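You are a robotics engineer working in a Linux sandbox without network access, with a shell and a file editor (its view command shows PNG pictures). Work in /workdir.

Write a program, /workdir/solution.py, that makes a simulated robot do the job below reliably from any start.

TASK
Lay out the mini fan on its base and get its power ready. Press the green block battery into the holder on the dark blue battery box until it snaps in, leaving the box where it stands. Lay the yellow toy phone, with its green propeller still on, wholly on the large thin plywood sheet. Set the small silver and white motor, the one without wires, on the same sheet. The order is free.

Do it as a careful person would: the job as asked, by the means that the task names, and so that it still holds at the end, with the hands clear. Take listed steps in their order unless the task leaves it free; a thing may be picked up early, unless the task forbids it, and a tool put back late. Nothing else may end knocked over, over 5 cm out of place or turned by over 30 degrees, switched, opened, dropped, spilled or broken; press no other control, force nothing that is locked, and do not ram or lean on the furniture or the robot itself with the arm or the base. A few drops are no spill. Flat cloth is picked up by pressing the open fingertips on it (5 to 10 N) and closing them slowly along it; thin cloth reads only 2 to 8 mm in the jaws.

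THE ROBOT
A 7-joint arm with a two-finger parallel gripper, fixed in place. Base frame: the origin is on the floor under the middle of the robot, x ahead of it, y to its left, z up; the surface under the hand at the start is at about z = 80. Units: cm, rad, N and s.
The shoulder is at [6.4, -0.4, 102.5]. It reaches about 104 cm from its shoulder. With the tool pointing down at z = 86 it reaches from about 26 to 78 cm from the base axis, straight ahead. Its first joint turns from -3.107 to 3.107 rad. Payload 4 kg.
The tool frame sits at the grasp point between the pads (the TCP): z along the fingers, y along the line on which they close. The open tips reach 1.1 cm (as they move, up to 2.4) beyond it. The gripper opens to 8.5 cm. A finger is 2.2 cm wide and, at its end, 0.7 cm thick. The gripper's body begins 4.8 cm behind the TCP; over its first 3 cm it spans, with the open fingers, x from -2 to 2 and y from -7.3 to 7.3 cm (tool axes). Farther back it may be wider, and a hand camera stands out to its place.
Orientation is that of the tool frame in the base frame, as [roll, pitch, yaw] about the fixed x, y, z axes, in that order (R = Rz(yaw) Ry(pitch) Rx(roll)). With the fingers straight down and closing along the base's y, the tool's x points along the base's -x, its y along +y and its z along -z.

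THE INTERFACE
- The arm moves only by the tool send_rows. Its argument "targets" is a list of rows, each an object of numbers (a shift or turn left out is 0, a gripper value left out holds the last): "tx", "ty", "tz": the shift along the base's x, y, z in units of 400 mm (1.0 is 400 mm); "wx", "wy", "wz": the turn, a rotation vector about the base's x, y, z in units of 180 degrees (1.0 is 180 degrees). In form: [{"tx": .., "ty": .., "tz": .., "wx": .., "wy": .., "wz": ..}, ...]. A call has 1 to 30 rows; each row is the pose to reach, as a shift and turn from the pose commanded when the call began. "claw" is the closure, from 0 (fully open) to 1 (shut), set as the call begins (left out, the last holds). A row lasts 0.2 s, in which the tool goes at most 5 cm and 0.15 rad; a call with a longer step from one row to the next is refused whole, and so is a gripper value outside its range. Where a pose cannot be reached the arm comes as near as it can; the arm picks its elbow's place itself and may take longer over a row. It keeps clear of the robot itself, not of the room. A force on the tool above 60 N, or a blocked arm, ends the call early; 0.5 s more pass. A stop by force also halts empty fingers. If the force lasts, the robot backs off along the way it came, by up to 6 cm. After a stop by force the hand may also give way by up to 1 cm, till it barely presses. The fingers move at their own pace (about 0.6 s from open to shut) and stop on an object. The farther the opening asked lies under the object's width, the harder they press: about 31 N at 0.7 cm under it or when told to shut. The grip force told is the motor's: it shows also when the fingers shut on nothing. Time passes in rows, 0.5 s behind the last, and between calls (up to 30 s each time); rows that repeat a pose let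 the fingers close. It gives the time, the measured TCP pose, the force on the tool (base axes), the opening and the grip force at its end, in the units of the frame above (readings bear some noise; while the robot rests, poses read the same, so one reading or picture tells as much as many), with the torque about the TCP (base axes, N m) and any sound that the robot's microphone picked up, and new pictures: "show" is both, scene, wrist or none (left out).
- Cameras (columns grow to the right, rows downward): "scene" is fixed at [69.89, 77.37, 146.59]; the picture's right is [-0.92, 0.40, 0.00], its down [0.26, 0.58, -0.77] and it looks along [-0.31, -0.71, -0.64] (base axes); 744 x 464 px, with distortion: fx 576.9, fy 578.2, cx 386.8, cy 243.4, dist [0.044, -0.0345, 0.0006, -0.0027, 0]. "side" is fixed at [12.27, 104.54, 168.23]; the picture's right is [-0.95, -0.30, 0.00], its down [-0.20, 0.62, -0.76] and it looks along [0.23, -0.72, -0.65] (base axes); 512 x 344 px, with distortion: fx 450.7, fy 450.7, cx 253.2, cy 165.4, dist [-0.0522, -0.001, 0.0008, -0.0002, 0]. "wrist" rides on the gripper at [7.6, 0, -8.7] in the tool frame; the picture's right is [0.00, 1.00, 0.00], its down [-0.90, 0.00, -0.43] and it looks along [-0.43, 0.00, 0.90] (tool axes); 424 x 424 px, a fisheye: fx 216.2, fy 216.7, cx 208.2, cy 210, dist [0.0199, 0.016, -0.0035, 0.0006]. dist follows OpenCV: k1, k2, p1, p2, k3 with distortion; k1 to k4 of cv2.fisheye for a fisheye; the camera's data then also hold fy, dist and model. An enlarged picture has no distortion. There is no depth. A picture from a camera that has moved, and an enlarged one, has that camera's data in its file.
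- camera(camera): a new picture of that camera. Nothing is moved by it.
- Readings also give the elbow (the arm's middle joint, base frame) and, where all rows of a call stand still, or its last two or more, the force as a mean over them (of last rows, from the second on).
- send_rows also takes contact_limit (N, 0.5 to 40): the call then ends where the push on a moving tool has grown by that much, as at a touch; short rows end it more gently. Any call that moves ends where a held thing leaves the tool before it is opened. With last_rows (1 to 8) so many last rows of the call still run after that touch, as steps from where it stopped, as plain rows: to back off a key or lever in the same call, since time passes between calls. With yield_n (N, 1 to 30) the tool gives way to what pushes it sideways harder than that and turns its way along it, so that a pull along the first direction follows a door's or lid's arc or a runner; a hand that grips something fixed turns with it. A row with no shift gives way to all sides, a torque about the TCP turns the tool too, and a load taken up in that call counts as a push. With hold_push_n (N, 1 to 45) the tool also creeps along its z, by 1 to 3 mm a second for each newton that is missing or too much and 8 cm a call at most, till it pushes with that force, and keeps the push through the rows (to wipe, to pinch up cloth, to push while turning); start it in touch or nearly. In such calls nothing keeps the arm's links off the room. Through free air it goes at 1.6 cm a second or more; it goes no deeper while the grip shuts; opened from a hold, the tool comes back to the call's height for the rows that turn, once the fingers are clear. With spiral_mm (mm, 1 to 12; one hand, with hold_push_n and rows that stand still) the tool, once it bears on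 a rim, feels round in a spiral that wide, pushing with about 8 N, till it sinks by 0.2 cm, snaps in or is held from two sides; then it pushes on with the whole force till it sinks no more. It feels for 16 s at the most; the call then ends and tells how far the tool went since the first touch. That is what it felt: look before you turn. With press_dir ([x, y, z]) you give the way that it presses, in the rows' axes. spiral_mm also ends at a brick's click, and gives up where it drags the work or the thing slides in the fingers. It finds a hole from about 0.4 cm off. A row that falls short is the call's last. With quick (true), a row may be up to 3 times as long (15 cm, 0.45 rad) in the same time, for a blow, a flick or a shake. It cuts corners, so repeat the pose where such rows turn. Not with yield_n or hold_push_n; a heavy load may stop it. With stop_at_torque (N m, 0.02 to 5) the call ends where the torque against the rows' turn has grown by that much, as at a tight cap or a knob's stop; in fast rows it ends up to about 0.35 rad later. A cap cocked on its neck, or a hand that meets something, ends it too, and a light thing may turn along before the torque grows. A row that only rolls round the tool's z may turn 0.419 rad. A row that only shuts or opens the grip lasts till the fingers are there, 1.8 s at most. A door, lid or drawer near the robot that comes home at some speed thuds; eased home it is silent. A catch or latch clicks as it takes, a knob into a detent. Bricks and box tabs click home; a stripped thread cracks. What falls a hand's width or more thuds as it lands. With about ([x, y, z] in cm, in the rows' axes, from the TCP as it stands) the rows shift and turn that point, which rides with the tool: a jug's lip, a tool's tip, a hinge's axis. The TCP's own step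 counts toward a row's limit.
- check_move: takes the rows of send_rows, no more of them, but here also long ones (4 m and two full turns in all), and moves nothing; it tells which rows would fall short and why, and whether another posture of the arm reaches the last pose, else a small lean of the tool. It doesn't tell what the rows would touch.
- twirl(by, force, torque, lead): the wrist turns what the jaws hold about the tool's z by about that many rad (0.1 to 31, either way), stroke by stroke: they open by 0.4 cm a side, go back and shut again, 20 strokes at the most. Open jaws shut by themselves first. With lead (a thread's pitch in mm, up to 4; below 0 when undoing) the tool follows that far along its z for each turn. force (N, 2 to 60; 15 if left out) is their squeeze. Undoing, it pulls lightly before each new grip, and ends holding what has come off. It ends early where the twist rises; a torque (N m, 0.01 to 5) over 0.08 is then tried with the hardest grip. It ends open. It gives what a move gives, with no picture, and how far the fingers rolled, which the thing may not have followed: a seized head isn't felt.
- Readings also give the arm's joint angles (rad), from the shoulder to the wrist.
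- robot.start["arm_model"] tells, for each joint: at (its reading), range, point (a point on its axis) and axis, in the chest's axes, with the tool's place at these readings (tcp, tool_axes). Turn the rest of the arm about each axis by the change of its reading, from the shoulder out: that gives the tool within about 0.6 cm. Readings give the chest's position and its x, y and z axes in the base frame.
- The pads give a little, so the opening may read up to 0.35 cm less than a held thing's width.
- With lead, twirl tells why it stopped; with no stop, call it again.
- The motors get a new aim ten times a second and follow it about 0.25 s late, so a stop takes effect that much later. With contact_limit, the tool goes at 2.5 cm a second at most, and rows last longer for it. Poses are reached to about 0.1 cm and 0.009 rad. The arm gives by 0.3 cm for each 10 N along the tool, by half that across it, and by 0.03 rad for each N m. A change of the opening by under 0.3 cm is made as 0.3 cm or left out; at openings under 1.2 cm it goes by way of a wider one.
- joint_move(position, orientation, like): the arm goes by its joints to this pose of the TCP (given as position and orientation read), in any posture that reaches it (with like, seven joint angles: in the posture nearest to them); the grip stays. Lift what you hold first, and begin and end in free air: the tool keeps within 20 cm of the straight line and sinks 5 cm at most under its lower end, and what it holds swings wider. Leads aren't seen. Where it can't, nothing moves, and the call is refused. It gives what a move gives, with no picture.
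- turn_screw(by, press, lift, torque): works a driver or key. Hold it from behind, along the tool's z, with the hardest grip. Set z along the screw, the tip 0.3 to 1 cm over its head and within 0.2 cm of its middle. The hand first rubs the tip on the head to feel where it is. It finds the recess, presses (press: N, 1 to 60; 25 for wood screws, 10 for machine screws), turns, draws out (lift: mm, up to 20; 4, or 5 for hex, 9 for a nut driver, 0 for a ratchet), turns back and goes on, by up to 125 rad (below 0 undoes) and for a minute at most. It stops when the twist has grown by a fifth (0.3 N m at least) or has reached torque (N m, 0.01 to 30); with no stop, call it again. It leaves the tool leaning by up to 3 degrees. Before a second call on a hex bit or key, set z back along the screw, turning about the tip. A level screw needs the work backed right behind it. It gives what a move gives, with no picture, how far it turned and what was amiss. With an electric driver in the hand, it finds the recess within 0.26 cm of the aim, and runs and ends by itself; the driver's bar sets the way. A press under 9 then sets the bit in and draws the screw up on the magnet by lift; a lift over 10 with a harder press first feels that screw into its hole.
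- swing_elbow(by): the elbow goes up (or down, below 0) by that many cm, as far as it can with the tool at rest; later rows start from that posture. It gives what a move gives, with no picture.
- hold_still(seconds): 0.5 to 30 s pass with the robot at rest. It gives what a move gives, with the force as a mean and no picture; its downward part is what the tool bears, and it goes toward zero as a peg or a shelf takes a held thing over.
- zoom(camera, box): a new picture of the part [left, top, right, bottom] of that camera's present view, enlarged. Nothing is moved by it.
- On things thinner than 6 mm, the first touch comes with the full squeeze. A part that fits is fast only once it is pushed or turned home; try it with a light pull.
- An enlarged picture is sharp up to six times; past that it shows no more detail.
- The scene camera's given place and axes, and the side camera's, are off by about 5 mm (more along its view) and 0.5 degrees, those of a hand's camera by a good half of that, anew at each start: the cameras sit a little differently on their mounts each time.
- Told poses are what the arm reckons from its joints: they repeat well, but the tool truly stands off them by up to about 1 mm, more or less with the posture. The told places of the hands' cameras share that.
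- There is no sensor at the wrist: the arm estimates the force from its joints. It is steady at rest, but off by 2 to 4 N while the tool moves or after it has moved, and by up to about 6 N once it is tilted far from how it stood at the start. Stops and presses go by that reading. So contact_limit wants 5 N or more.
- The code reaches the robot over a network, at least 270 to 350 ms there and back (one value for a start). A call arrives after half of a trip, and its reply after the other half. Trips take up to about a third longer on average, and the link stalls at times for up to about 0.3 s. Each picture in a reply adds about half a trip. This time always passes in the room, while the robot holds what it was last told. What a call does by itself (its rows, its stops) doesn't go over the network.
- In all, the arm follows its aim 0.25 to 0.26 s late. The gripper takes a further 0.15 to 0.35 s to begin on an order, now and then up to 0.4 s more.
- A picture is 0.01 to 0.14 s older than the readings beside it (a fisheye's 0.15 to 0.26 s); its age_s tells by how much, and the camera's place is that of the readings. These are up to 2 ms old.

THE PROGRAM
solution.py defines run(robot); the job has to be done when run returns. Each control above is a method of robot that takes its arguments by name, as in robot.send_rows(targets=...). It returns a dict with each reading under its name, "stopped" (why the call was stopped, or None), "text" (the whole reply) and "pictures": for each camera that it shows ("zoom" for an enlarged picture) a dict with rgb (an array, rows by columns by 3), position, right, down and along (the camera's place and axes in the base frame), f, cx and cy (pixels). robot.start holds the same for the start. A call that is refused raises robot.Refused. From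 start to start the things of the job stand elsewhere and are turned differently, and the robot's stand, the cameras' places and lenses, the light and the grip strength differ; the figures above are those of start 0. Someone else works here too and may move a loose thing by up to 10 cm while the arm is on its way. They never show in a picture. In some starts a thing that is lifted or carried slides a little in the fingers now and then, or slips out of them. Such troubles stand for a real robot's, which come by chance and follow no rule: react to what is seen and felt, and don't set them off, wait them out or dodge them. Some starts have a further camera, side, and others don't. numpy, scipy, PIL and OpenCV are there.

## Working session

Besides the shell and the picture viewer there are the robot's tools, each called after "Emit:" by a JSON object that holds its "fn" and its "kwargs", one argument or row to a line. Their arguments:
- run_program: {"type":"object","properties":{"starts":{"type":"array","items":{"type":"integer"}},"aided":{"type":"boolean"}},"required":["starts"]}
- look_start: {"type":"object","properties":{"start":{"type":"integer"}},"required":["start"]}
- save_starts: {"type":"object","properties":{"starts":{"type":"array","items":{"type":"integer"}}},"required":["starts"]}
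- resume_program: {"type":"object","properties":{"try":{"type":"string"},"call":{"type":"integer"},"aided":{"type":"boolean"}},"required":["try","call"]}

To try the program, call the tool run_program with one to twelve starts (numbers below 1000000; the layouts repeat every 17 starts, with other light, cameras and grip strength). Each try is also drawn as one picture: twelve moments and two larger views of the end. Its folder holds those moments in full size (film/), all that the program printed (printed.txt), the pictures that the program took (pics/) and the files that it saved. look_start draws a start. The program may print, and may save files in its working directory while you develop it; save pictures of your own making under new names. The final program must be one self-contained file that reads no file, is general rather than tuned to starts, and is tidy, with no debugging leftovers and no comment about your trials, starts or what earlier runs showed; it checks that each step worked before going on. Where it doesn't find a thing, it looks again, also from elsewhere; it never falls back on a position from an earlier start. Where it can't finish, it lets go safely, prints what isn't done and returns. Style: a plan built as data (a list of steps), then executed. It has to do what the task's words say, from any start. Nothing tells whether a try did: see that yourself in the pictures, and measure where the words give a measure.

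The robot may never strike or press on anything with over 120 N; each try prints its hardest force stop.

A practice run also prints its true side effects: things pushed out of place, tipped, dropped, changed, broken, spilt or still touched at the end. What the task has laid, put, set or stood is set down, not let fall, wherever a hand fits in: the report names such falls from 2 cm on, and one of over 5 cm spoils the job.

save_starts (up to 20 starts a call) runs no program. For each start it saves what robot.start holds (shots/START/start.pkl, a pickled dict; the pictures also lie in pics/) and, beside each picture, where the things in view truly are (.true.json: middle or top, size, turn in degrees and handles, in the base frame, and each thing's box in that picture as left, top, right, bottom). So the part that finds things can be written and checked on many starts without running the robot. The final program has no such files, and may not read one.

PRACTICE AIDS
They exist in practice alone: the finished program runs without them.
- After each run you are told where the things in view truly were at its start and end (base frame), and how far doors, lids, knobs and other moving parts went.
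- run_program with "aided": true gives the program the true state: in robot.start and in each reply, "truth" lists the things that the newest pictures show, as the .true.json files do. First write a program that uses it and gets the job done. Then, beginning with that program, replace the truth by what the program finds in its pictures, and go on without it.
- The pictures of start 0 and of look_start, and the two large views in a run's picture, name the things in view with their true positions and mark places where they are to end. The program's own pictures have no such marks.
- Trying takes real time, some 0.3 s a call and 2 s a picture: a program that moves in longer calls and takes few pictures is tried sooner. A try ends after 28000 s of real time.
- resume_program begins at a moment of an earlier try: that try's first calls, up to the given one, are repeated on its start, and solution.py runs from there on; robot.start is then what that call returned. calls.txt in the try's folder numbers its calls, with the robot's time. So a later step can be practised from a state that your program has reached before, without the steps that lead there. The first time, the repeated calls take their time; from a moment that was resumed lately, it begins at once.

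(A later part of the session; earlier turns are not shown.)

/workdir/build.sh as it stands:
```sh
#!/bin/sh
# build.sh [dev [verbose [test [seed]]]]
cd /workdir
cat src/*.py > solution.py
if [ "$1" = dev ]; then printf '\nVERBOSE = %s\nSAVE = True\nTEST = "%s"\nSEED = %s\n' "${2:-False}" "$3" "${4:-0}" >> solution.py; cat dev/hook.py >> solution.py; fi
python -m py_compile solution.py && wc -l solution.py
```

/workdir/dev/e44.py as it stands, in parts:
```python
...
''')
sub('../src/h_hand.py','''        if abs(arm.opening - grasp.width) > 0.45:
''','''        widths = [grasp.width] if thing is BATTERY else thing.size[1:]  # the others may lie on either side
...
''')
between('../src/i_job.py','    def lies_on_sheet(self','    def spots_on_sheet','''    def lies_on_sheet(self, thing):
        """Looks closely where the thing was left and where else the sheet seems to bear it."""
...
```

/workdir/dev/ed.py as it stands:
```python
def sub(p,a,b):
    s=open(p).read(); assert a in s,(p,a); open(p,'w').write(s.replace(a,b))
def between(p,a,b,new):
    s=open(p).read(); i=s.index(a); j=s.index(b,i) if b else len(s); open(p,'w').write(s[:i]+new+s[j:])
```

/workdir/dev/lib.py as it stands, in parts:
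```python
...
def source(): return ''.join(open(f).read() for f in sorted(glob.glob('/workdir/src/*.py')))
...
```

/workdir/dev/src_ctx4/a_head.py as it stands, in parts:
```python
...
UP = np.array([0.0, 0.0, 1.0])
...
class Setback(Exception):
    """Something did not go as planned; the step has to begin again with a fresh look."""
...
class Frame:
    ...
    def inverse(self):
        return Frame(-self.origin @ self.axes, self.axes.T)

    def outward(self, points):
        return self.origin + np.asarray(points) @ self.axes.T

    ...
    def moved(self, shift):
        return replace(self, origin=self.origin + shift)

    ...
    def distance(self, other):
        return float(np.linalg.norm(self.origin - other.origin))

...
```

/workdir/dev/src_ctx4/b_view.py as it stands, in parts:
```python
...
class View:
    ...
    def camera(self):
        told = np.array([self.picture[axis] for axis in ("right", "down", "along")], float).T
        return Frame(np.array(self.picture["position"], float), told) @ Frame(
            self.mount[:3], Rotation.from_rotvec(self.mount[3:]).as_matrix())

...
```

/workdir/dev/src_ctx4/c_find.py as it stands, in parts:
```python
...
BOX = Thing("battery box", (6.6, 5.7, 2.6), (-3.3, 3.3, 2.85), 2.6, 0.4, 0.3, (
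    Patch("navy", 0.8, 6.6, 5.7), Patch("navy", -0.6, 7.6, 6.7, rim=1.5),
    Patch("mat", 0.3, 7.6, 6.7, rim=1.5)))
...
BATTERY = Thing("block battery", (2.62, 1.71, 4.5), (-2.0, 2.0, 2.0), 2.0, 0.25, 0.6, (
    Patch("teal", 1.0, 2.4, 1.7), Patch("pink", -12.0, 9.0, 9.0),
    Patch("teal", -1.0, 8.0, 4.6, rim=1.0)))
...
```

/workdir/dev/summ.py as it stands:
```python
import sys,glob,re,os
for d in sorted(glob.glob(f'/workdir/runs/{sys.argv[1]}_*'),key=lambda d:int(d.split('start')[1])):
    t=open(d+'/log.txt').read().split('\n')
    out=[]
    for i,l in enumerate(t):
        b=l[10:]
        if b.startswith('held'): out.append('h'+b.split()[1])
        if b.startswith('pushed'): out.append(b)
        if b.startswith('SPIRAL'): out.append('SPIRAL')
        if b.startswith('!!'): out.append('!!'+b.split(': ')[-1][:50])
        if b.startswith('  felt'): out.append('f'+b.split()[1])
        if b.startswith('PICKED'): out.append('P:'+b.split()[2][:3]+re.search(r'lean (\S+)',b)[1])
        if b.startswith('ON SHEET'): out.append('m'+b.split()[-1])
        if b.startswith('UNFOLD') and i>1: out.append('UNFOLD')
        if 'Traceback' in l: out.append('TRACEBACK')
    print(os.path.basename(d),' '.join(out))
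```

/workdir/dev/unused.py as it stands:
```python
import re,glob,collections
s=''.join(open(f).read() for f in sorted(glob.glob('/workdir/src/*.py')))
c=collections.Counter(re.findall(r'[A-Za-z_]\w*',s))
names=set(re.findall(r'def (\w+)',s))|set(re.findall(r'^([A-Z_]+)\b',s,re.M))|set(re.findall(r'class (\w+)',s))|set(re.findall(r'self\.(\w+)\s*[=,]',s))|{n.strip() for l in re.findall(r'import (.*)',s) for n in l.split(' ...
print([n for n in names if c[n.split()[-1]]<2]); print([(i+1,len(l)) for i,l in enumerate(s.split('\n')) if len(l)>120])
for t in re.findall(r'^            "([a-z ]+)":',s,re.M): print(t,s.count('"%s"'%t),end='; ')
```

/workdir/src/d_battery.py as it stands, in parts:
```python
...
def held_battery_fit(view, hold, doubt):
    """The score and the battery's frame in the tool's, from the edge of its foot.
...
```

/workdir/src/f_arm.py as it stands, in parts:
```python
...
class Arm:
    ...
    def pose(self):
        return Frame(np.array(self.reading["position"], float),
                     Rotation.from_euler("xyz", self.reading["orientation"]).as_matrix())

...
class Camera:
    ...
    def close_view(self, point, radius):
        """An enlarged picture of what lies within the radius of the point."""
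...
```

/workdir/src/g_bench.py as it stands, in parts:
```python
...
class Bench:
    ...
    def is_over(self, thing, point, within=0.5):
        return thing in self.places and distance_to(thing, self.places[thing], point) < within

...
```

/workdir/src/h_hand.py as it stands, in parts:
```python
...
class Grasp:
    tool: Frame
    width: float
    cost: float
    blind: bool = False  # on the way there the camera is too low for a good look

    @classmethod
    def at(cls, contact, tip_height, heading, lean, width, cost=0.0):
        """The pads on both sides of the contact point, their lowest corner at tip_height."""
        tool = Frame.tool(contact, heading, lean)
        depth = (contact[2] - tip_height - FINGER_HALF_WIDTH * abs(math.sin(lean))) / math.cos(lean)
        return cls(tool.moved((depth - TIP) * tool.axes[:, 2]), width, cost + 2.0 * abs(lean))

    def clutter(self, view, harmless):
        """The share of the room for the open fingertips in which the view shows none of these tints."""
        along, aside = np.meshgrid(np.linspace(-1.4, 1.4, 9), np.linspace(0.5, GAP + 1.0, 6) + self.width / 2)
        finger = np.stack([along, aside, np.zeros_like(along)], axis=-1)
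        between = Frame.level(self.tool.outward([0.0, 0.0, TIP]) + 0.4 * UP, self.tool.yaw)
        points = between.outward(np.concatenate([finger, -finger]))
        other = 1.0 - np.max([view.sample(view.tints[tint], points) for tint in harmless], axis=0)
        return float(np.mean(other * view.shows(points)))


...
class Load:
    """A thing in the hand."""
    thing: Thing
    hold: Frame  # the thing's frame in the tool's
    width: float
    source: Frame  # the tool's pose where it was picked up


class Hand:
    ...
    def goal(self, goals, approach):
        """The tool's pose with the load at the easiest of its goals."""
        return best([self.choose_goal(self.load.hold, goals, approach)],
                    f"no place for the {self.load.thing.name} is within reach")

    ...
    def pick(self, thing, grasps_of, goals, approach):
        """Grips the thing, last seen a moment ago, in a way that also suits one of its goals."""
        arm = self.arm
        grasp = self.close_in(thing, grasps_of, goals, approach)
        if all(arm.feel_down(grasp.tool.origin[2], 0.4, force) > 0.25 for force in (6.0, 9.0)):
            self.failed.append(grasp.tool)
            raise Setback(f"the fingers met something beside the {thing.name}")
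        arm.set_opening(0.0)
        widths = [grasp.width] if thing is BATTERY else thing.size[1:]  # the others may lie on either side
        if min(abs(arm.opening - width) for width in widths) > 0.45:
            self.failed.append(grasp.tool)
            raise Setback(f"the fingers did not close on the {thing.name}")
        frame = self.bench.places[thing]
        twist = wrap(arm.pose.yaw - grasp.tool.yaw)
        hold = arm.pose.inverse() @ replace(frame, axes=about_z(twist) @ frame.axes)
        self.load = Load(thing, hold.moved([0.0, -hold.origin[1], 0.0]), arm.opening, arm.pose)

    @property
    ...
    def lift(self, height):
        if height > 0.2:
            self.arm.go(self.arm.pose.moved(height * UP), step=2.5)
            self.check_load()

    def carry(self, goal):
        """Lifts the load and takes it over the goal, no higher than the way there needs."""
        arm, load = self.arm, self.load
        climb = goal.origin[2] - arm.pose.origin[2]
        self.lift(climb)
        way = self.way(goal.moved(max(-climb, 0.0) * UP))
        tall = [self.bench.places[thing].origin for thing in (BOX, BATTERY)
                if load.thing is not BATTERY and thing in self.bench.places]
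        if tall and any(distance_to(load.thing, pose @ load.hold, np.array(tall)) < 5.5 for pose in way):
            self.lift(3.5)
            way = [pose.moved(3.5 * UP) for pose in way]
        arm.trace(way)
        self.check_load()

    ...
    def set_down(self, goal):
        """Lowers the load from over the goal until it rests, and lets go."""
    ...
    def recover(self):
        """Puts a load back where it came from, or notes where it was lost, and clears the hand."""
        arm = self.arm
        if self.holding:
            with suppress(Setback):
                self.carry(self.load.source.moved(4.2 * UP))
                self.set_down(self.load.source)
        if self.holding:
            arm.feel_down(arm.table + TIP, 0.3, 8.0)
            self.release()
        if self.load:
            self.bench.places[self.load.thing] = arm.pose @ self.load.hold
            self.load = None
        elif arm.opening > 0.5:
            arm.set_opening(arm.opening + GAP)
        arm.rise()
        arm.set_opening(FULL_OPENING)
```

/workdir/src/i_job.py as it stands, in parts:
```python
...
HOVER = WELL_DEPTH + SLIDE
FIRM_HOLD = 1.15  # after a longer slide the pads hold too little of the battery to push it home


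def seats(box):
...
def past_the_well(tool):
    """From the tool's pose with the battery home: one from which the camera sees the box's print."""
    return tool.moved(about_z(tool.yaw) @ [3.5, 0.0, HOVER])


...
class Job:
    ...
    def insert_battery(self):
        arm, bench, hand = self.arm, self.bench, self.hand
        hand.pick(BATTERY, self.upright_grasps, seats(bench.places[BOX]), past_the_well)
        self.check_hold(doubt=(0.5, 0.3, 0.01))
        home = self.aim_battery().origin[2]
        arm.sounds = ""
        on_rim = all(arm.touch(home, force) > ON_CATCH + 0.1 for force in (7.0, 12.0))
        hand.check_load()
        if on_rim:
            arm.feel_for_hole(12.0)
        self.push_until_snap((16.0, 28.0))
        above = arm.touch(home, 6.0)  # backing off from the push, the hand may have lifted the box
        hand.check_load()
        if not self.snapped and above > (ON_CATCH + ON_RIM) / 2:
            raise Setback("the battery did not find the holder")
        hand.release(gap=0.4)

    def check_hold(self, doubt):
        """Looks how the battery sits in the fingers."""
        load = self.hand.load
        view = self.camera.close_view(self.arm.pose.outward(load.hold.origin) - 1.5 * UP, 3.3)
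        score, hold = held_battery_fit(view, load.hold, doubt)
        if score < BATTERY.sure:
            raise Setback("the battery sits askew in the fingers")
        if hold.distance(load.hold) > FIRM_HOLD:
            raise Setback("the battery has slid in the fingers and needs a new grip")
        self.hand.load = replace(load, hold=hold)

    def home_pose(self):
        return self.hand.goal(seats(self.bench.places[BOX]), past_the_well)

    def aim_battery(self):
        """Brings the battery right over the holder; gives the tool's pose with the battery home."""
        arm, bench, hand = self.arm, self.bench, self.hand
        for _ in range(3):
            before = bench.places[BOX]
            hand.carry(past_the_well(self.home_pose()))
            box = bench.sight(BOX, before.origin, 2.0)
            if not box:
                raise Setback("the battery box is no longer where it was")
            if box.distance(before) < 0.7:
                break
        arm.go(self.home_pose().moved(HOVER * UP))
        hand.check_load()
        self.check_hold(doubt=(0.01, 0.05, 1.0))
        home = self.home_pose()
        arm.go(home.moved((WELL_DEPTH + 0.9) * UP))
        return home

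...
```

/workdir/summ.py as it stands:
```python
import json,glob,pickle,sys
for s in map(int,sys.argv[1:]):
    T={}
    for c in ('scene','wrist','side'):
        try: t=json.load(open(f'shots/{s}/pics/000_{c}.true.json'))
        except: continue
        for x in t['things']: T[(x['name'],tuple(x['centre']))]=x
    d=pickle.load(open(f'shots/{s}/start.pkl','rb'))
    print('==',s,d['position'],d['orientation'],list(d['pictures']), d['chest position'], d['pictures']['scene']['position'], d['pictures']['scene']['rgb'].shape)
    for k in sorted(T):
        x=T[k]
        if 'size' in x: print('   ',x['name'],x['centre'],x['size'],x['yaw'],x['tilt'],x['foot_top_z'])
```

```bash
cd /workdir; cp -r src dev/src_ctx5; cat dev/ed.py; python - <<'E'
import sys; sys.path.insert(0,'dev')
from ed import sub, between
p='src/h_hand.py'
sub(p,'''    hold: Frame  # the thing's frame in the tool's
    width: float
    source: Frame  # the tool's pose where it was picked up
''','''    width: float
    source: Frame  # the thing's frame where it was picked up
    first_hold: Frame  # the thing's frame in the tool's when it was picked up ...
    hold: Frame  # ... and when it was last seen
''')
sub(p,'''        self.load = Load(thing, hold.moved([0.0, -hold.origin[1], 0.0]), arm.opening, arm.pose)
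''','''        hold = hold.moved([0.0, -hold.origin[1], 0.0])
        self.load = Load(thing, arm.opening, arm.pose @ hold, hold, hold)
''')
sub(p,'''    def carry(self, goal):
        """Lifts the load and takes it over the goal, no higher than the way there needs."""
        arm, load = self.arm, self.load
        climb = goal.origin[2] - arm.pose.origin[2]
        self.lift(climb)
        way = self.way(goal.moved(max(-climb, 0.0) * UP))
        tall = [self.bench.places[thing].origin for thing in (BOX, BATTERY)
                if load.thing is not BATTERY and thing in self.bench.places]
''','''    def carry(self, goal, short_of=None):
        """Lifts the load, no higher than need be, and takes it over the goal or up to the thing short_of."""
        arm, bench, load = self.arm, self.bench, self.load
        climb = goal.origin[2] - arm.pose.origin[2]
        self.lift(climb)
        way = list(itertools.takewhile(lambda pose: not bench.is_over(short_of, pose.outward(load.hold.origin), 3.5),
                                       self.way(goal.moved(max(-climb, 0.0) * UP))))
        tall = [bench.places[thing].origin for thing in (BOX, BATTERY)
                if load.thing is not BATTERY and thing in bench.places]
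''')
sub(p,'''            with suppress(Setback):
                self.carry(self.load.source.moved(4.2 * UP))
                self.set_down(self.load.source)
''','''            source = self.load.source @ self.load.hold.inverse()
            with suppress(Setback):
                self.carry(source.moved(4.7 * UP))
                self.set_down(source)
''')
p='src/i_job.py'
between(p,'    def check_hold(self, doubt):','    def home_pose','''    def look_at_hold(self, doubt):
        """Notes how the battery sits in the fingers; tells whether it was made out."""
        load = self.hand.load
        view = self.camera.close_view(self.arm.pose.outward(load.hold.origin) - 1.5 * UP, 3.3)
        score, hold = held_battery_fit(view, load.hold, doubt)
        if score < BATTERY.sure:
            return False
        self.hand.load = replace(load, hold=hold)
        if hold.distance(load.first_hold) > FIRM_HOLD:
            raise Setback("the battery has slid in the fingers and needs a new grip")
        return True

    def check_hold(self, doubt):
        if not self.look_at_hold(doubt):
            raise Setback("the battery sits askew in the fingers")

''')
sub(p,'''        arm, bench, hand = self.arm, self.bench, self.hand
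        for _ in range(3):
            before = bench.places[BOX]
''','''        arm, bench, hand = self.arm, self.bench, self.hand
        hand.carry(past_the_well(self.home_pose()), short_of=BOX)
        self.look_at_hold(AFTER_CARRYING)  # hanging lower than is thought, it would catch on the box
        for _ in range(3):
            before = bench.places[BOX]
''')
sub(p,'self.check_hold(doubt=(0.01, 0.05, 1.0))','self.check_hold(AFTER_CARRYING)')
sub(p,'self.check_hold(doubt=(0.5, 0.3, 0.01))','self.check_hold(AFTER_GRIPPING)')
sub(p,'''FIRM_HOLD = 1.15  # after a longer slide the pads hold too little of the battery to push it home
''','''FIRM_HOLD = 1.15  # after a longer slide the pads hold too little of the battery to push it home
AFTER_GRIPPING, AFTER_CARRYING = (0.5, 0.3, 0.01), (0.01, 0.05, 1.0)  # its likely shift ahead, aside and up
''')
E
sed -n '/def insert_battery/,/def push_until/p' src/i_job.py
```

```text
def sub(p,a,b):
    s=open(p).read(); assert a in s,(p,a); open(p,'w').write(s.replace(a,b))
def between(p,a,b,new):
    s=open(p).read(); i=s.index(a); j=s.index(b,i) if b else len(s); open(p,'w').write(s[:i]+new+s[j:])
    def insert_battery(self):
        arm, bench, hand = self.arm, self.bench, self.hand
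        hand.pick(BATTERY, self.upright_grasps, seats(bench.places[BOX]), past_the_well)
        self.check_hold(AFTER_GRIPPING)
        home = self.aim_battery().origin[2]
        arm.sounds = ""
        on_rim = all(arm.touch(home, force) > ON_CATCH + 0.1 for force in (7.0, 12.0))
        hand.check_load()
        if on_rim:
            arm.feel_for_hole(12.0)
        self.push_until_snap((16.0, 28.0))
        above = arm.touch(home, 6.0)  # backing off from the push, the hand may have lifted the box
        hand.check_load()
        if not self.snapped and above > (ON_CATCH + ON_RIM) / 2:
            raise Setback("the battery did not find the holder")
        hand.release(gap=0.4)

    def look_at_hold(self, doubt):
        """Notes how the battery sits in the fingers; tells whether it was made out."""
        load = self.hand.load
        view = self.camera.close_view(self.arm.pose.outward(load.hold.origin) - 1.5 * UP, 3.3)
        score, hold = held_battery_fit(view, load.hold, doubt)
        if score < BATTERY.sure:
            return False
        self.hand.load = replace(load, hold=hold)
        if hold.distance(load.first_hold) > FIRM_HOLD:
            raise Setback("the battery has slid in the fingers and needs a new grip")
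        return True

    def check_hold(self, doubt):
        if not self.look_at_hold(doubt):
            raise Setback("the battery sits askew in the fingers")

    def home_pose(self):
        return self.hand.goal(seats(self.bench.places[BOX]), past_the_well)

    def aim_battery(self):
        """Brings the battery right over the holder; gives the tool's pose with the battery home."""
        arm, bench, hand = self.arm, self.bench, self.hand
        hand.carry(past_the_well(self.home_pose()), short_of=BOX)
        self.look_at_hold(AFTER_CARRYING)  # hanging lower than is thought, it would catch on the box
        for _ in range(3):
            before = bench.places[BOX]
            hand.carry(past_the_well(self.home_pose()))
            box = bench.sight(BOX, before.origin, 2.0)
            if not box:
                raise Setback("the battery box is no longer where it was")
            if box.distance(before) < 0.7:
                break
        arm.go(self.home_pose().moved(HOVER * UP))
        hand.check_load()
        self.check_hold(AFTER_CARRYING)
        home = self.home_pose()
        arm.go(home.moved((WELL_DEPTH + 0.9) * UP))
        return home

    def push_until_snap(self, forces):
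```

```bash
cd /workdir; python - <<'E'
import re
s=open('dev/hook.py').read()
s=re.sub(r'def (carry\d?)\(self, goal\):',r'def \1(self, goal, **k_):',s)
s=re.sub(r'(_carry\d?)\(self, goal\)',r'\1(self, goal, **k_)',s)
open('dev/hook.py','w').write(s)
E
grep -n "k_" dev/hook.py; ./build.sh dev False "onbox only" 0; tail -c 0 solution.py; grep -n "^SEED\|^TEST" runs/025_start2101/solution.py; python dev/unused.py
```

```text
70:    def carry(self, goal, **k_):
78:            _log("DROP at", round(share, 2)); self.arm.set_opening(5.0); self.check_load()
79:        _carry(self, goal, **k_)
83:    def carry2(self, goal, **k_):
95:            _log("!! DROP: at", round(d, 1)); self.arm.set_opening(6.0); self.check_load()
96:        _carry2(self, goal, **k_)
100:    def carry4(self, goal, **k_):
109:            _log("!! DROP: at", round(d, 1)); self.arm.set_opening(5.0); self.check_load()
110:        _carry4(self, goal, **k_)
113:def carry3(self, goal, **k_):
114:    try: _carry3(self, goal, **k_)
1574 solution.py
1409:TEST = "onbox only"
1410:SEED = 1
['__matmul__']
[]
mat 8; teal 11; teal or glint 2; amber 2; yellow 6; pink 4; wood 5; metal 7; steel 2; white 4; navy 4; 
```

```bash
cd /workdir; ./build.sh dev False "onbox only" 1
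```

```text
1574 solution.py
```

Emit:
{"fn": "run_program", "kwargs": {
  "starts": [2101,2107,2104,112]
}}

```text
start 2101: the program ran to its end; ended at 308 s after 138 calls; force stops 0; side effects: none; picture: runs/026_start2101/film.png
truly, at the start (base frame, cm): battery box middle [84.7, -8.0, 81.3], turned -176.0 degrees; toy phone bottle middle [61.8, 24.7, 81.0], turned 87.0 degrees; plywood sheet middle [45.5, 50.5, 80.3], turned 27.0 degrees; spare motor middle [47.0, 15.8, 80.8], turned -90.0 degrees; rechargeable block battery middle [49.0, 3.0, 82.4], turned -90.0 degrees; ringed propeller middle [61.9, 16.6, 81.6], turned -90.0 degrees; stalked bottle cap middle [62.1, 18.6, 81.0], turned 89.0 degrees; wired motor middle [62.5, 2.7, 80.8], turned 90.0 degrees; white motor lead middle [61.4, -0.3, 80.9]; notched wooden stick middle [69.8, 24.9, 80.9], turned -90.0 degrees; blue motor lead middle [63.3, -0.6, 80.9]
truly, at the end (base frame, cm): battery box middle [84.7, -8.9, 81.3], turned -175.0 degrees; toy phone bottle middle [61.8, 24.7, 81.0], turned 87.0 degrees; plywood sheet middle [45.5, 50.5, 80.3], turned 27.0 degrees; spare motor middle [47.0, 15.8, 80.8], turned -90.0 degrees; stalked bottle cap middle [62.1, 18.6, 81.0], turned 89.0 degrees; ringed propeller middle [61.9, 16.6, 81.6], turned -90.0 degrees; notched wooden stick middle [69.8, 24.9, 80.9], turned -90.0 degrees; wired motor middle [62.5, 2.7, 80.8], turned 90.0 degrees; bottle top middle [92.2, 24.3, 113.5], turned -90.0 degrees; bottle top middle [92.2, 20.3, 113.5], turned -90.0 degrees; white motor lead middle [61.4, -0.3, 80.9]; ringed propeller middle [92.7, 22.3, 105.4], turned -90.0 degrees; blue motor lead middle [63.3, -0.6, 80.9]; push-on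 toy wheel middle [92.2, 13.6, 105.5], turned -90.0 degrees; push-on toy wheel middle [92.2, 9.6, 105.5], turned -90.0 degrees; bottle top middle [96.2, 24.3, 113.5], turned -90.0 degrees
truly, parts that move: battery box switch slides from 0 (shut) to 8 (open) mm: -0 at the start, -0 to -0 on the way, 0 at the end; bottom right parts cabinet drawer slides from 0 (shut) to 125 (open) mm: 0 at the start, 0 to 0 on the way, 0 at the end; red push-in terminal turns from 0 (shut) to 90 (open) degrees: 0 at the start, 0 to 0 on the way, 0 at the end; black push-in terminal turns from 0 (shut) to 90 (open) degrees: 0 at the start, 0 to 0 on the way, 0 at the end
Setback in 'press the battery into the holder until it snaps in': the block battery slipped out of the fingers
Setback in 'press the battery into the holder until it snaps in': stopped in row 13: the held thing left the tool; the commanded pose is now the measured one

start 2107: the program ran to its end; ended at 719 s after 371 calls; force stops 0; side effects: none; picture: runs/026_start2107/film.png
truly, at the start (base frame, cm): battery box middle [62.9, 1.3, 81.3], turned 55.0 degrees; toy phone bottle middle [51.8, 24.7, 81.0], turned 87.0 degrees; plywood sheet middle [22.9, 41.5, 80.3], turned -90.0 degrees; spare motor middle [37.0, 15.8, 80.8], turned -90.0 degrees; stalked bottle cap middle [52.1, 18.6, 81.0], turned 89.0 degrees; ringed propeller middle [51.9, 16.6, 81.6], turned -90.0 degrees; notched wooden stick middle [59.8, 24.9, 80.9], turned -90.0 degrees; rechargeable block battery middle [39.0, 3.0, 82.4], turned -90.0 degrees; bottle top middle [82.2, 24.3, 113.5], turned -90.0 degrees; wired motor middle [52.5, 2.7, 80.8], turned 90.0 degrees; bottle top middle [82.2, 20.3, 113.5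], turned -90.0 degrees; ringed propeller middle [82.7, 22.3, 105.4], turned -90.0 degrees; push-on toy wheel middle [82.2, 13.6, 105.5], turned -90.0 degrees; blue motor lead middle [53.3, -0.6, 80.9]; push-on toy wheel middle [82.2, 9.6, 105.5], turned -90.0 degrees; battery box switch middle [64.0, 0.6, 83.0], slid to -0.0 (shut 0.0, open 0.8)
truly, at the end (base frame, cm): battery box middle [63.0, 1.4, 81.3], turned 54.0 degrees; toy phone bottle middle [51.8, 24.7, 81.0], turned 87.0 degrees; plywood sheet middle [22.9, 41.5, 80.3], turned -90.0 degrees; spare motor middle [37.0, 15.8, 80.8], turned -90.0 degrees; bottle top middle [82.2, 24.3, 113.5], turned -90.0 degrees; bottle top middle [82.2, 20.3, 113.5], turned -90.0 degrees; ringed propeller middle [82.7, 22.3, 105.4], turned -90.0 degrees; stalked bottle cap middle [52.1, 18.6, 81.0], turned 89.0 degrees; ringed propeller middle [51.9, 16.6, 81.6], turned -90.0 degrees; notched wooden stick middle [59.8, 24.9, 80.9], turned -90.0 degrees; push-on toy wheel middle [82.2, 13.6, 105.5], turned -90.0 degrees; push-on toy wheel middle [82.2, 9.6, 105.5], turned -90.0 degrees; bottle top middle [86.2, 20.3, 113.5], turned -90.0 degrees; middle second parts cabinet drawer middle [86.5, 22.3, 114.7], slid to 0.0 (shut 0.0, open 12.5); bottom second parts cabinet drawer middle [86.5, 22.3, 107.0], slid to 0.0 (shut 0.0, open 12.5); lolly stick middle [86.7, 30.0, 113.0], turned 0.0 degrees
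truly, parts that move: battery box switch slides from 0 (shut) to 8 (open) mm: -0 at the start, -0 to -0 on the way, -0 at the end; black push-in terminal turns from 0 (shut) to 90 (open) degrees: 0 at the start, 0 to 0 on the way, 0 at the end; middle right parts cabinet drawer slides from 0 (shut) to 125 (open) mm: 0 at the start, 0 to 0 on the way, 0 at the end; middle second parts cabinet drawer slides from 0 (shut) to 125 (open) mm: 0 at the start, 0 to 0 on the way, 0 at the end; bottom second parts cabinet drawer slides from 0 (shut) to 125 (open) mm: 0 at the start, 0 to 0 on the way, 0 at the end; red push-in terminal turns from 0 (shut) to 90 (open) degrees: -0 at the start, -0 to -0 on the way, 0 at the end; white spare motor shaft turns from 0 (shut) to 360 (open) degrees: -0 at the start, -0 to -0 on the way, -0 at the end; wired motor shaft turns from 0 (shut) to 360 (open) degrees: 0 at the start, 0 to 0 on the way, 0 at the end
Setback in 'press the battery into the holder until it snaps in': the block battery slipped out of the fingers
Setback in 'press the battery into the holder until it snaps in': the block battery is no longer where it was
Setback in 'press the battery into the holder until it snaps in': the fingers did not close on the block battery
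Setback in 'press the battery into the holder until it snaps in': the block battery is no longer where it was
Setback in 'press the battery into the holder until it snaps in': the block battery is no longer where it was
Setback in 'press the battery into the holder until it snaps in': the block battery does not keep its place
Setback in 'press the battery into the holder until it snaps in': the block battery does not keep its place
Setback in 'press the battery into the holder until it snaps in': the block battery is no longer where it was
Setback in 'press the battery into the holder until it snaps in': the block battery does not keep its place
Setback in 'press the battery into the holder until it snaps in': the block battery does not keep its place
Setback in 'press the battery into the holder until it snaps in': the block battery does not keep its place
Setback in 'press the battery into the holder until it snaps in': stopped in row 10: the held thing left the tool; the commanded pose is now the measured one
Setback in 'press the battery into the holder until it snaps in': stopped in row 5: the held thing left the tool; the commanded pose is now the measured one

start 2104: the program ran to its end; ended at 249 s after 126 calls; force stops 0; side effects: none; picture: runs/026_start2104/film.png
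truly, at the start (base frame, cm): battery box middle [70.0, 7.7, 81.3], turned 178.0 degrees; toy phone bottle middle [56.8, 29.7, 81.0], turned 87.0 degrees; plywood sheet middle [34.5, 56.6, 80.3], turned -68.0 degrees; spare motor middle [42.0, 20.8, 80.8], turned -90.0 degrees; rechargeable block battery middle [44.0, 8.0, 82.4], turned -90.0 degrees; wired motor middle [57.5, 7.7, 80.8], turned 90.0 degrees; ringed propeller middle [56.9, 21.7, 81.6], turned -90.0 degrees; stalked bottle cap middle [57.1, 23.6, 81.0], turned 89.0 degrees; sawn pine block middle [60.0, -8.5, 81.0], turned 5.0 degrees; wood offcut middle [53.0, -14.0, 80.5], turned -75.0 degrees; red push-in terminal middle [69.2, 10.9, 80.9], turned to 0.0 degrees (shut 0.0, open 90.0); black push-in terminal middle [71.0, 10.8, 80.9], turned to -0.0 degrees (shut 0.0, open 90.0); push-on toy wheel middle [87.1, 14.7, 105.5], turned -90.0 degrees; aa battery middle [88.7, 5.8, 113.6], turned 0.0 degrees; aa battery middle [88.7, 3.3, 113.6], turned 0.0 degrees; notched wooden stick middle [64.8, 29.9, 80.9], turned -90.0 degrees
truly, at the end (base frame, cm): battery box middle [69.9, 7.6, 81.3], turned -178.0 degrees; toy phone bottle middle [56.8, 29.7, 81.0], turned 87.0 degrees; plywood sheet middle [34.5, 56.6, 80.3], turned -68.0 degrees; spare motor middle [42.0, 20.8, 80.8], turned -90.0 degrees; ringed propeller middle [56.9, 21.7, 81.6], turned -90.0 degrees; stalked bottle cap middle [57.1, 23.6, 81.0], turned 89.0 degrees; notched wooden stick middle [64.8, 29.9, 80.9], turned -90.0 degrees; bottle top middle [87.1, 25.4, 113.5], turned -90.0 degrees; bottle top middle [87.1, 29.4, 113.5], turned -90.0 degrees; wired motor middle [57.5, 7.7, 80.8], turned 90.0 degrees; ringed propeller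 middle [87.6, 27.4, 105.4], turned -90.0 degrees; push-on toy wheel middle [87.1, 18.7, 105.5], turned -90.0 degrees; push-on toy wheel middle [87.1, 14.7, 105.5], turned -90.0 degrees; red push-in terminal middle [68.9, 10.7, 80.9], turned to 0.0 degrees (shut 0.0, open 90.0); rechargeable block battery middle [70.0, 6.5, 83.8], turned -179.0 degrees; black push-in terminal middle [70.7, 10.8, 80.9], turned to 0.0 degrees (shut 0.0, open 90.0)
truly, parts that move: red push-in terminal turns from 0 (shut) to 90 (open) degrees: 0 at the start, 0 to 0 on the way, 0 at the end; black push-in terminal turns from 0 (shut) to 90 (open) degrees: -0 at the start, -0 to -0 on the way, 0 at the end; battery box switch slides from 0 (shut) to 8 (open) mm: -0 at the start, -0 to -0 on the way, 0 at the end; wired motor shaft turns from 0 (shut) to 360 (open) degrees: 0 at the start, 0 to 0 on the way, 0 at the end
Setback in 'press the battery into the holder until it snaps in': the block battery slipped out of the fingers
Setback in 'press the battery into the holder until it snaps in': stopped in row 5: the held thing left the tool; the commanded pose is now the measured one

start 112: the program ran to its end; ended at 950 s after 509 calls; force stops 0; side effects: battery tipped; picture: runs/026_start112/film.png
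truly, at the start (base frame, cm): battery box middle [84.7, -8.0, 81.3], turned -176.0 degrees; toy phone bottle middle [61.8, 24.7, 81.0], turned 87.0 degrees; plywood sheet middle [45.5, 50.5, 80.3], turned 27.0 degrees; spare motor middle [47.0, 15.8, 80.8], turned -90.0 degrees
truly, at the end (base frame, cm): battery box middle [84.7, -8.0, 81.3], turned -176.0 degrees; toy phone bottle middle [61.8, 24.7, 81.0], turned 87.0 degrees; plywood sheet middle [45.5, 50.5, 80.3], turned 27.0 degrees; spare motor middle [47.0, 15.8, 80.8], turned -90.0 degrees; stalked bottle cap middle [62.1, 18.6, 81.0], turned 89.0 degrees; ringed propeller middle [61.9, 16.6, 81.6], turned -90.0 degrees; notched wooden stick middle [69.8, 24.9, 80.9], turned -90.0 degrees; wired motor middle [62.5, 2.7, 80.8], turned 90.0 degrees; bottle top middle [92.2, 24.3, 113.5], turned -90.0 degrees; bottle top middle [92.2, 20.3, 113.5], turned -90.0 degrees; rechargeable block battery middle [41.6, 0.0, 80.8], turned 90.0 degrees; push-on toy wheel middle [92.2, 13.6, 105.5], turned -90.0 degrees; push-on toy wheel middle [92.2, 9.6, 105.5], turned -90.0 degrees; bottle top middle [96.2, 20.3, 113.5], turned -90.0 degrees; middle second parts cabinet drawer middle [96.5, 22.3, 114.7], slid to 0.0 (shut 0.0, open 12.5); bottom second parts cabinet drawer middle [96.5, 22.3, 107.0], slid to 0.0 (shut 0.0, open 12.5)
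truly, parts that move: battery box switch slides from 0 (shut) to 8 (open) mm: -0 at the start, -0 to -0 on the way, -0 at the end; middle second parts cabinet drawer slides from 0 (shut) to 125 (open) mm: 0 at the start, 0 to 0 on the way, 0 at the end; bottom second parts cabinet drawer slides from 0 (shut) to 125 (open) mm: 0 at the start, 0 to 0 on the way, 0 at the end; bottom right parts cabinet drawer slides from 0 (shut) to 125 (open) mm: 0 at the start, 0 to 0 on the way, 0 at the end; middle right parts cabinet drawer slides from 0 (shut) to 125 (open) mm: 0 at the start, 0 to 0 on the way, 0 at the end; bottom third parts cabinet drawer slides from 0 (shut) to 125 (open) mm: 0 at the start, 0 to 0 on the way, 0 at the end; middle third parts cabinet drawer slides from 0 (shut) to 125 (open) mm: 0 at the start, 0 to 0 on the way, 0 at the end; top right parts cabinet drawer slides from 0 (shut) to 125 (open) mm: 0 at the start, 0 to 0 on the way, 0 at the end
Setback in 'press the battery into the holder until it snaps in': the block battery slipped out of the fingers
Setback in 'press the battery into the holder until it snaps in': stopped in row 1: the held thing left the tool; the commanded pose is now the measured one
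Setback in 'press the battery into the holder until it snaps in': the block battery is no longer where it was
Setback in 'press the battery into the holder until it snaps in': stopped in row 1: the held thing left the tool; the commanded pose is now the measured one
Setback in 'press the battery into the holder until it snaps in': the block battery is no longer where it was
Setback in 'press the battery into the holder until it snaps in': the block battery slipped out of the fingers
Not done: press the battery into the holder until it snaps in
```

```bash
cd /workdir; python dev/summ.py 026; cut -c1-170 runs/026_start112/log.txt | sed -n 1,150p
```

```text
026_start112 f0.04 P:bat-0.52 h0.97 !!at 2.9 !!the block battery slipped out of the fingers f0.01 P:bat-0.5 f0.82 UNFOLD f-0.07 P:bat0.0 f0.88 f0.02 P:bat0.0 f0.88 f-0.04 P:bat0.01 f0.9 f0.0 P:bat-0.0 f0.89 f-0.01 P:bat-0.0 f0.88 f-0.04 P:bat-0.0 f0.87 f0.0 P:bat0.0 f0.88 f0.02 P:bat0.0 !!the held thing left the tool; the commanded pose i f0.03 P:bat0.0 f0.9 f-0.02 P:bat0.0 f0.94 f-0.04 P:bat-0.0 f0.91 !!the block battery is no longer where it was f-0.01 P:bat-0.0 f0.88 f-0.04 P:bat-0.0 f0.9 f0.02 P:bat0.0 f0.89 f-0.04 P:bat0.0 f0.91 f-0.03 P:bat-0.01 !!the held thing left the tool; the commanded pose i f-0.03 P:bat-0.0 f0.93 !!the block battery is no longer where it was f0.03 P:bat-0.0 f3.05 !!the block battery slipped out of the fingers f0.03 P:bat0.0 f0.89 f-0.03 P:bat0.0 f0.89 !!press the battery into the holder until it snaps i
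026_start2101 f-0.01 P:bat-0.52 h0.99 !!at 8.5 !!the block battery slipped out of the fingers f-0.03 P:bat0.0 !!the held thing left the tool; the commanded pose i f0.03 P:bat0.6 f1.02 UNFOLD f0.08 P:bat0.6 f0.86 UNFOLD f0.04 P:bat0.65 h0.99 h0.98 h0.99 f2.0 f1.92 SPIRAL f0.82 pushed True 87.11 f1.44
026_start2104 f-0.02 P:bat-0.0 h0.99 !!at 8.5 !!the block battery slipped out of the fingers f0.06 P:bat0.6 f0.88 f0.01 P:bat-0.0 h0.99 !!the held thing left the tool; the commanded pose i f-0.02 P:bat0.6 f0.91 UNFOLD f0.03 P:bat-0.0 h1.0 h0.98 h0.98 f1.74 f0.69 pushed True 86.43 f1.15
026_start2107 f0.02 P:bat-0.0 h0.98 !!at 0.4 !!the block battery slipped out of the fingers !!the block battery is no longer where it was f0.04 !!the fingers did not close on the block battery UNFOLD !!the block battery is no longer where it was !!the block battery is no longer where it was !!the block battery does not keep its place !!the block battery does not keep its place !!the block battery is no longer where it was !!the block battery does not keep its place !!the block battery does not keep its place !!the block battery does not keep its place f0.04 P:bat0.6 f0.65 UNFOLD f-0.06 P:bat0.6 !!the held thing left the tool; the commanded pose i f-0.04 P:bat-0.79 f0.78 f0.02 P:bat0.0 h0.99 !!the held thing left the tool; the commanded pose i UNFOLD f0.01 P:bat0.0 f0.85 UNFOLD f0.05 P:bat0.6 f0.95 UNFOLD f-0.0 P:bat-0.0 h0.98 h0.94 h0.98 f1.53 f0.91 pushed True 86.51 f1.16
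[  1  14] UNFOLD [-0.2, 0.4, 0.1, 1.0, -0.0, 1.6, -2.7]
[ 19  44] calib [0.027, -0.268, -0.306, -0.001, 0.003, -0.001] 79.95 back 103.0
[ 21  50] fit battery box 0.67 [84.8, -7.9, 82.5] -3.07 
[ 21  50] in holder False
[ 23  56] fit battery 0.94 [49.0, 3.0, 82.5] upright 
[ 25  59] fit battery 0.91 [49.0, 3.0, 82.5] upright 
[ 27  61] fit battery 0.91 [49.0, 3.0, 82.5] upright 
[ 30  67]   felt 0.04 z 84.97 F [2.0, 1.0, -1.0] 
[ 31  69] PICKED block battery [49.02, 3.73, 84.88] head 1.58 lean -0.52 w 1.71 F 32.1
[ 32  69] held 0.97 [0.02, -0.0, 0.01]  dz 82.35
[ 32  69] goal [84.19, -9.15, 86.25] head -3.07 lean -0.52
[ 33  71] WAY block battery rows 14 bow 0.0 over 0.05 -> 0.05 mid [67.1, -3.8, 89.7] cpu 0.04
[ 35  76] !! DROP: at 2.9
[ 36  77] !! Setback in 'press the battery into the holder until it snaps in': the block battery slipped out of the fingers
[ 41  90] fit battery box 0.72 [84.8, -8.0, 82.5] -3.07 
[ 41  90]   seat fit 1.0 [-6.09, 4.03, -2.05]
[ 41  90]   seat fit 1.0 [-6.02, 4.1, -2.55]
[ 41  90]   seat fit 1.0 [-6.0, 4.02, -3.0]
[ 41  90] in holder False
[ 43  93] fit battery 0.91 [78.1, -5.1, 80.8] LYING 
[ 45  96] fit battery 0.89 [78.1, -5.1, 80.8] LYING 
[ 51 111]   felt 0.01 z 82.84 F [1.0, -1.0, -0.0] 
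[ 52 113] PICKED block battery [76.9, -5.09, 82.85] head 2.97 lean -0.5 w 4.79 F 31.6
[ 52 113] goal [41.5, -1.15, 82.85] head -1.57 lean -0.5
[ 53 115] WAY block battery rows 15 bow 0.0 over 0.01 -> 0.01 mid [58.0, -3.0, 85.9] cpu 0.04
[ 56 123]   felt 0.82 z 82.77 F [-1.0, -4.0, 1.0] stop
[ 62 140] UNFOLD [-0.2, 0.4, 0.0, 1.0, -0.0, 1.7, -2.7]
[ 64 143] fit battery box 0.69 [84.8, -7.9, 82.5] -3.07 
[ 64 143] in holder False
[ 66 147] fit battery 0.92 [41.4, -0.0, 80.8] LYING 
[ 68 149] fit battery 0.78 [41.4, 0.0, 80.8] LYING 
[ 70 155] fit battery 0.66 [41.4, 0.1, 80.8] LYING 
[ 72 157] fit battery 0.84 [41.4, -0.0, 80.8] LYING 
[ 75 164]   felt -0.07 z 82.53 F [1.0, 0.0, -0.0] 
[ 76 165] PICKED block battery [40.98, -0.03, 82.57] head 3.14 lean 0.0 w 2.6 F 31.8
[ 76 165] goal [41.05, -0.01, 82.57] head 3.14 lean 0.0
[ 77 167] WAY block battery rows 1 bow 0.0 over 0.0 -> 0.0 mid [41.0, -0.0, 85.6] cpu 0.01
[ 80 172]   felt 0.88 z 82.55 F [1.0, -1.0, 0.0] stop
[ 86 185] fit battery box 0.74 [84.8, -7.9, 82.5] -3.07 
[ 86 185] in holder False
[ 88 189] fit battery 0.87 [41.4, 0.1, 80.8] LYING 
[ 90 191] fit battery 0.87 [41.4, 0.1, 80.8] LYING 
[ 92 194] fit battery 0.62 [41.5, 0.0, 80.8] LYING 
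[ 94 197] fit battery 0.65 [41.5, 0.1, 80.8] LYING 
[ 97 203]   felt 0.02 z 82.62 F [1.0, -2.0, 2.0] 
[ 98 206] PICKED block battery [41.66, 0.07, 82.6] head -1.58 lean 0.0 w 4.79 F 32.1
[ 98 206] goal [41.5, -0.01, 82.6] head -1.57 lean 0.0
[ 99 207] WAY block battery rows 1 bow 0.0 over 0.0 -> 0.0 mid [41.5, -0.0, 85.6] cpu 0.01
[102 213]   felt 0.88 z 82.58 F [-1.0, -2.0, 2.0] stop
[107 222] fit battery box 0.73 [84.8, -8.0, 82.5] -3.07 
[107 222] in holder False
[109 226] fit battery 0.85 [41.3, -0.0, 80.8] LYING 
[111 228] fit battery 0.86 [41.3, -0.0, 80.8] LYING 
[113 231] fit battery 0.85 [41.4, -0.1, 80.8] LYING 
[115 234] fit battery 0.85 [41.3, -0.0, 80.8] LYING 
[118 240]   felt -0.04 z 82.56 F [0.0, -2.0, 1.0] 
[119 242] PICKED block battery [41.49, -0.11, 82.61] head -1.57 lean 0.01 w 4.79 F 31.3
[119 242] goal [41.5, -0.07, 82.61] head -1.57 lean 0.01
[120 243] WAY block battery rows 1 bow 0.0 over 0.0 -> 0.0 mid [41.5, -0.1, 85.6] cpu 0.01
[123 249]   felt 0.9 z 82.61 F [1.0, -0.0, 1.0] stop
[128 258] fit battery box 0.73 [84.9, -8.0, 82.5] -3.06 
[128 258] in holder False
[130 262] fit battery 0.84 [41.3, 0.0, 80.8] LYING 
[132 264] fit battery 0.84 [41.3, 0.0, 80.8] LYING 
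[134 268] fit battery 0.89 [41.3, 0.0, 80.8] LYING 
[136 270] fit battery 0.83 [41.3, 0.0, 80.8] LYING 
[139 276]   felt 0.0 z 82.6 F [0.0, -1.0, -1.0] 
[140 278] PICKED block battery [41.48, -0.03, 82.64] head -1.56 lean -0.0 w 4.79 F 31.9
[140 278] goal [41.5, -0.04, 82.64] head -1.57 lean 0.0
[141 280] WAY block battery rows 1 bow 0.0 over 0.0 -> 0.0 mid [41.5, -0.0, 85.6] cpu 0.01
[144 285]   felt 0.89 z 82.63 F [0.0, -1.0, 0.0] stop
[149 294] fit battery box 0.73 [84.8, -8.0, 82.5] -3.07 
[149 294] in holder False
[151 299] fit battery 0.85 [41.3, -0.1, 80.8] LYING 
[153 301] fit battery 0.84 [41.3, -0.0, 80.8] LYING 
[155 304] fit battery 0.84 [41.3, -0.0, 80.8] LYING 
[157 306] fit battery 0.81 [41.3, -0.1, 80.8] LYING 
[160 313]   felt -0.01 z 82.59 F [0.0, 0.0, -1.0] 
[161 315] PICKED block battery [41.5, -0.07, 82.6] head -1.57 lean -0.0 w 4.79 F 31.5
[161 315] goal [41.5, -0.01, 82.6] head -1.57 lean -0.0
[162 316] WAY block battery rows 1 bow 0.0 over 0.0 -> 0.0 mid [41.5, -0.0, 85.6] cpu 0.01
[165 322]   felt 0.88 z 82.58 F [0.0, 0.0, 1.0] stop
[170 331] fit battery box 0.73 [84.9, -8.0, 82.5] -3.06 
[170 331] in holder False
[172 336] fit battery 0.8 [41.2, -0.0, 80.8] LYING 
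[174 338] fit battery 0.84 [41.3, -0.0, 80.8] LYING 
[176 341] fit battery 0.84 [41.3, -0.0, 80.8] LYING 
[178 343] fit battery 0.82 [41.3, 0.0, 80.8] LYING 
[181 350]   felt -0.04 z 82.56 F [1.0, -1.0, -0.0] 
[182 352] PICKED block battery [41.48, -0.02, 82.6] head -1.57 lean -0.0 w 4.79 F 31.5
[182 352] goal [41.5, -0.03, 82.6] head -1.57 lean -0.0
[183 354] WAY block battery rows 1 bow 0.0 over 0.0 -> 0.0 mid [41.5, -0.0, 85.6] cpu 0.01
[186 360]   felt 0.87 z 82.57 F [0.0, -1.0, 1.0] stop
[191 369] fit battery box 0.73 [84.8, -8.0, 82.5] -3.07 
[191 369] in holder False
[193 373] fit battery 0.83 [41.3, -0.0, 80.8] LYING 
[195 375] fit battery 0.87 [41.3, -0.0, 80.8] LYING 
[197 378] fit battery 0.83 [41.3, -0.0, 80.8] LYING 
[199 380] fit battery 0.51 [41.3, 0.0, 80.8] LYING 
[202 387]   felt 0.0 z 82.6 F [1.0, -0.0, 0.0] 
[203 389] PICKED block battery [41.47, -0.02, 82.6] head -1.57 lean 0.0 w 4.79 F 31.7
[203 389] goal [41.5, -0.04, 82.6] head -1.57 lean 0.0
[204 390] WAY block battery rows 1 bow 0.0 over 0.0 -> 0.0 mid [41.5, -0.0, 85.6] cpu 0.01
[207 396]   felt 0.88 z 82.58 F [-0.0, -0.0, 2.0] stop
[212 405] fit battery box 0.74 [84.8, -8.0, 82.5] -3.07 
[212 405] in holder False
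[214 409] fit battery 0.84 [41.3, -0.1, 80.8] LYING 
[216 412] fit battery 0.85 [41.3, -0.0, 80.8] LYING 
[218 415] fit battery 0.83 [41.3, -0.0, 80.8] LYING 
[220 417] fit battery 0.81 [41.3, -0.0, 80.8] LYING 
[223 424]   felt 0.02 z 82.62 F [0.0, 0.0, 1.0] 
[224 426] PICKED block battery [41.51, -0.08, 82.63] head -1.57 lean 0.0 w 4.79 F 32.1
[224 426] goal [41.5, -0.05, 82.63] head -1.57 lean 0.0
[225 427] WAY block battery rows 1 bow 0.0 over 0.0 -> 0.0 mid [41.5, -0.0, 85.6] cpu 0.01
[226 428]    rows 1 [41.5, -0.07, 85.67] F [0.0, -0.0, -1.0] w 0.0  stopped in row 1: the held thing left the tool; the commanded pose is now the measured one
[226 428] !! Setback in 'press the battery into the holder until it snaps in': stopped in row 1: the held thing left the tool; the commanded pose is now the measured one
[230 435] fit battery box 0.73 [84.8, -7.9, 82.5] -3.06 
[230 435] in holder False
[232 440] fit battery 0.86 [41.3, -0.1, 80.8] LYING 
[234 442] fit battery 0.85 [41.3, -0.1, 80.8] LYING 
[236 445] fit battery 0.89 [41.3, -0.1, 80.8] LYING 
[238 447] fit battery 0.82 [41.4, -0.1, 80.8] LYING 
[241 454]   felt 0.03 z 82.63 F [0.0, -1.0, 0.0] 
[242 456] PICKED block battery [41.52, -0.07, 82.66] head -1.58 lean 0.0 w 4.79 F 31.4
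[242 456] goal [41.5, -0.0, 82.66] head -1.57 lean 0.0
[243 457] WAY block battery rows 1 bow 0.0 over 0.0 -> 0.0 mid [41.5, -0.0, 85.7] cpu 0.01
[246 463]   felt 0.9 z 82.66 F [1.0, -1.0, 1.0] stop
[251 472] fit battery box 0.73 [84.8, -7.9, 82.5] -3.07 
[251 472] in holder False
[253 477] fit battery 0.65 [41.3, 0.0, 80.8] LYING 
[255 479] fit battery 0.88 [41.3, 0.0, 80.8] LYING 
[257 482] fit battery 0.77 [41.3, 0.0, 80.8] LYING 
[259 484] fit battery 0.6 [41.3, 0.1, 80.8] LYING 
[262 491]   felt -0.02 z 82.58 F [2.0, -1.0, -0.0] 
[263 493] PICKED block battery [41.51, 0.0, 82.58] head -1.58 lean 0.0 w 4.79 F 31.5
[263 493] goal [41.5, -0.05, 82.58] head -1.57 lean 0.0
[264 494] WAY block battery rows 1 bow 0.0 over 0.0 -> 0.0 mid [41.5, -0.1, 85.6] cpu 0.01
[267 500]   felt 0.94 z 82.62 F [1.0, -0.0, 1.0] stop
[272 509] fit battery box 0.73 [84.8, -8.0, 82.5] -3.07 
[272 509] in holder False
[274 513] fit battery 0.85 [41.3, -0.1, 80.8] LYING 
[276 516] fit battery 0.84 [41.3, -0.1, 80.8] LYING 
[278 519] fit battery 0.83 [41.3, -0.1, 80.8] LYING 
[280 521] fit battery 0.51 [41.3, -0.1, 80.8] LYING 
[283 528]   felt -0.04 z 82.56 F [1.0, -0.0, 1.0] 
[284 530] PICKED block battery [41.47, -0.06, 82.57] head -1.55 lean -0.0 w 4.79 F 31.8
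[284 530] goal [41.5, 0.01, 82.57] head -1.57 lean -0.0
[285 531] WAY block battery rows 1 bow 0.0 over 0.0 -> 0.0 mid [41.5, 0.0, 85.6] cpu 0.01
[288 537]   felt 0.91 z 82.58 F [2.0, -1.0, -0.0] stop
[293 547] fit battery box 0.73 [84.8, -8.0, 82.5] -3.06 
```

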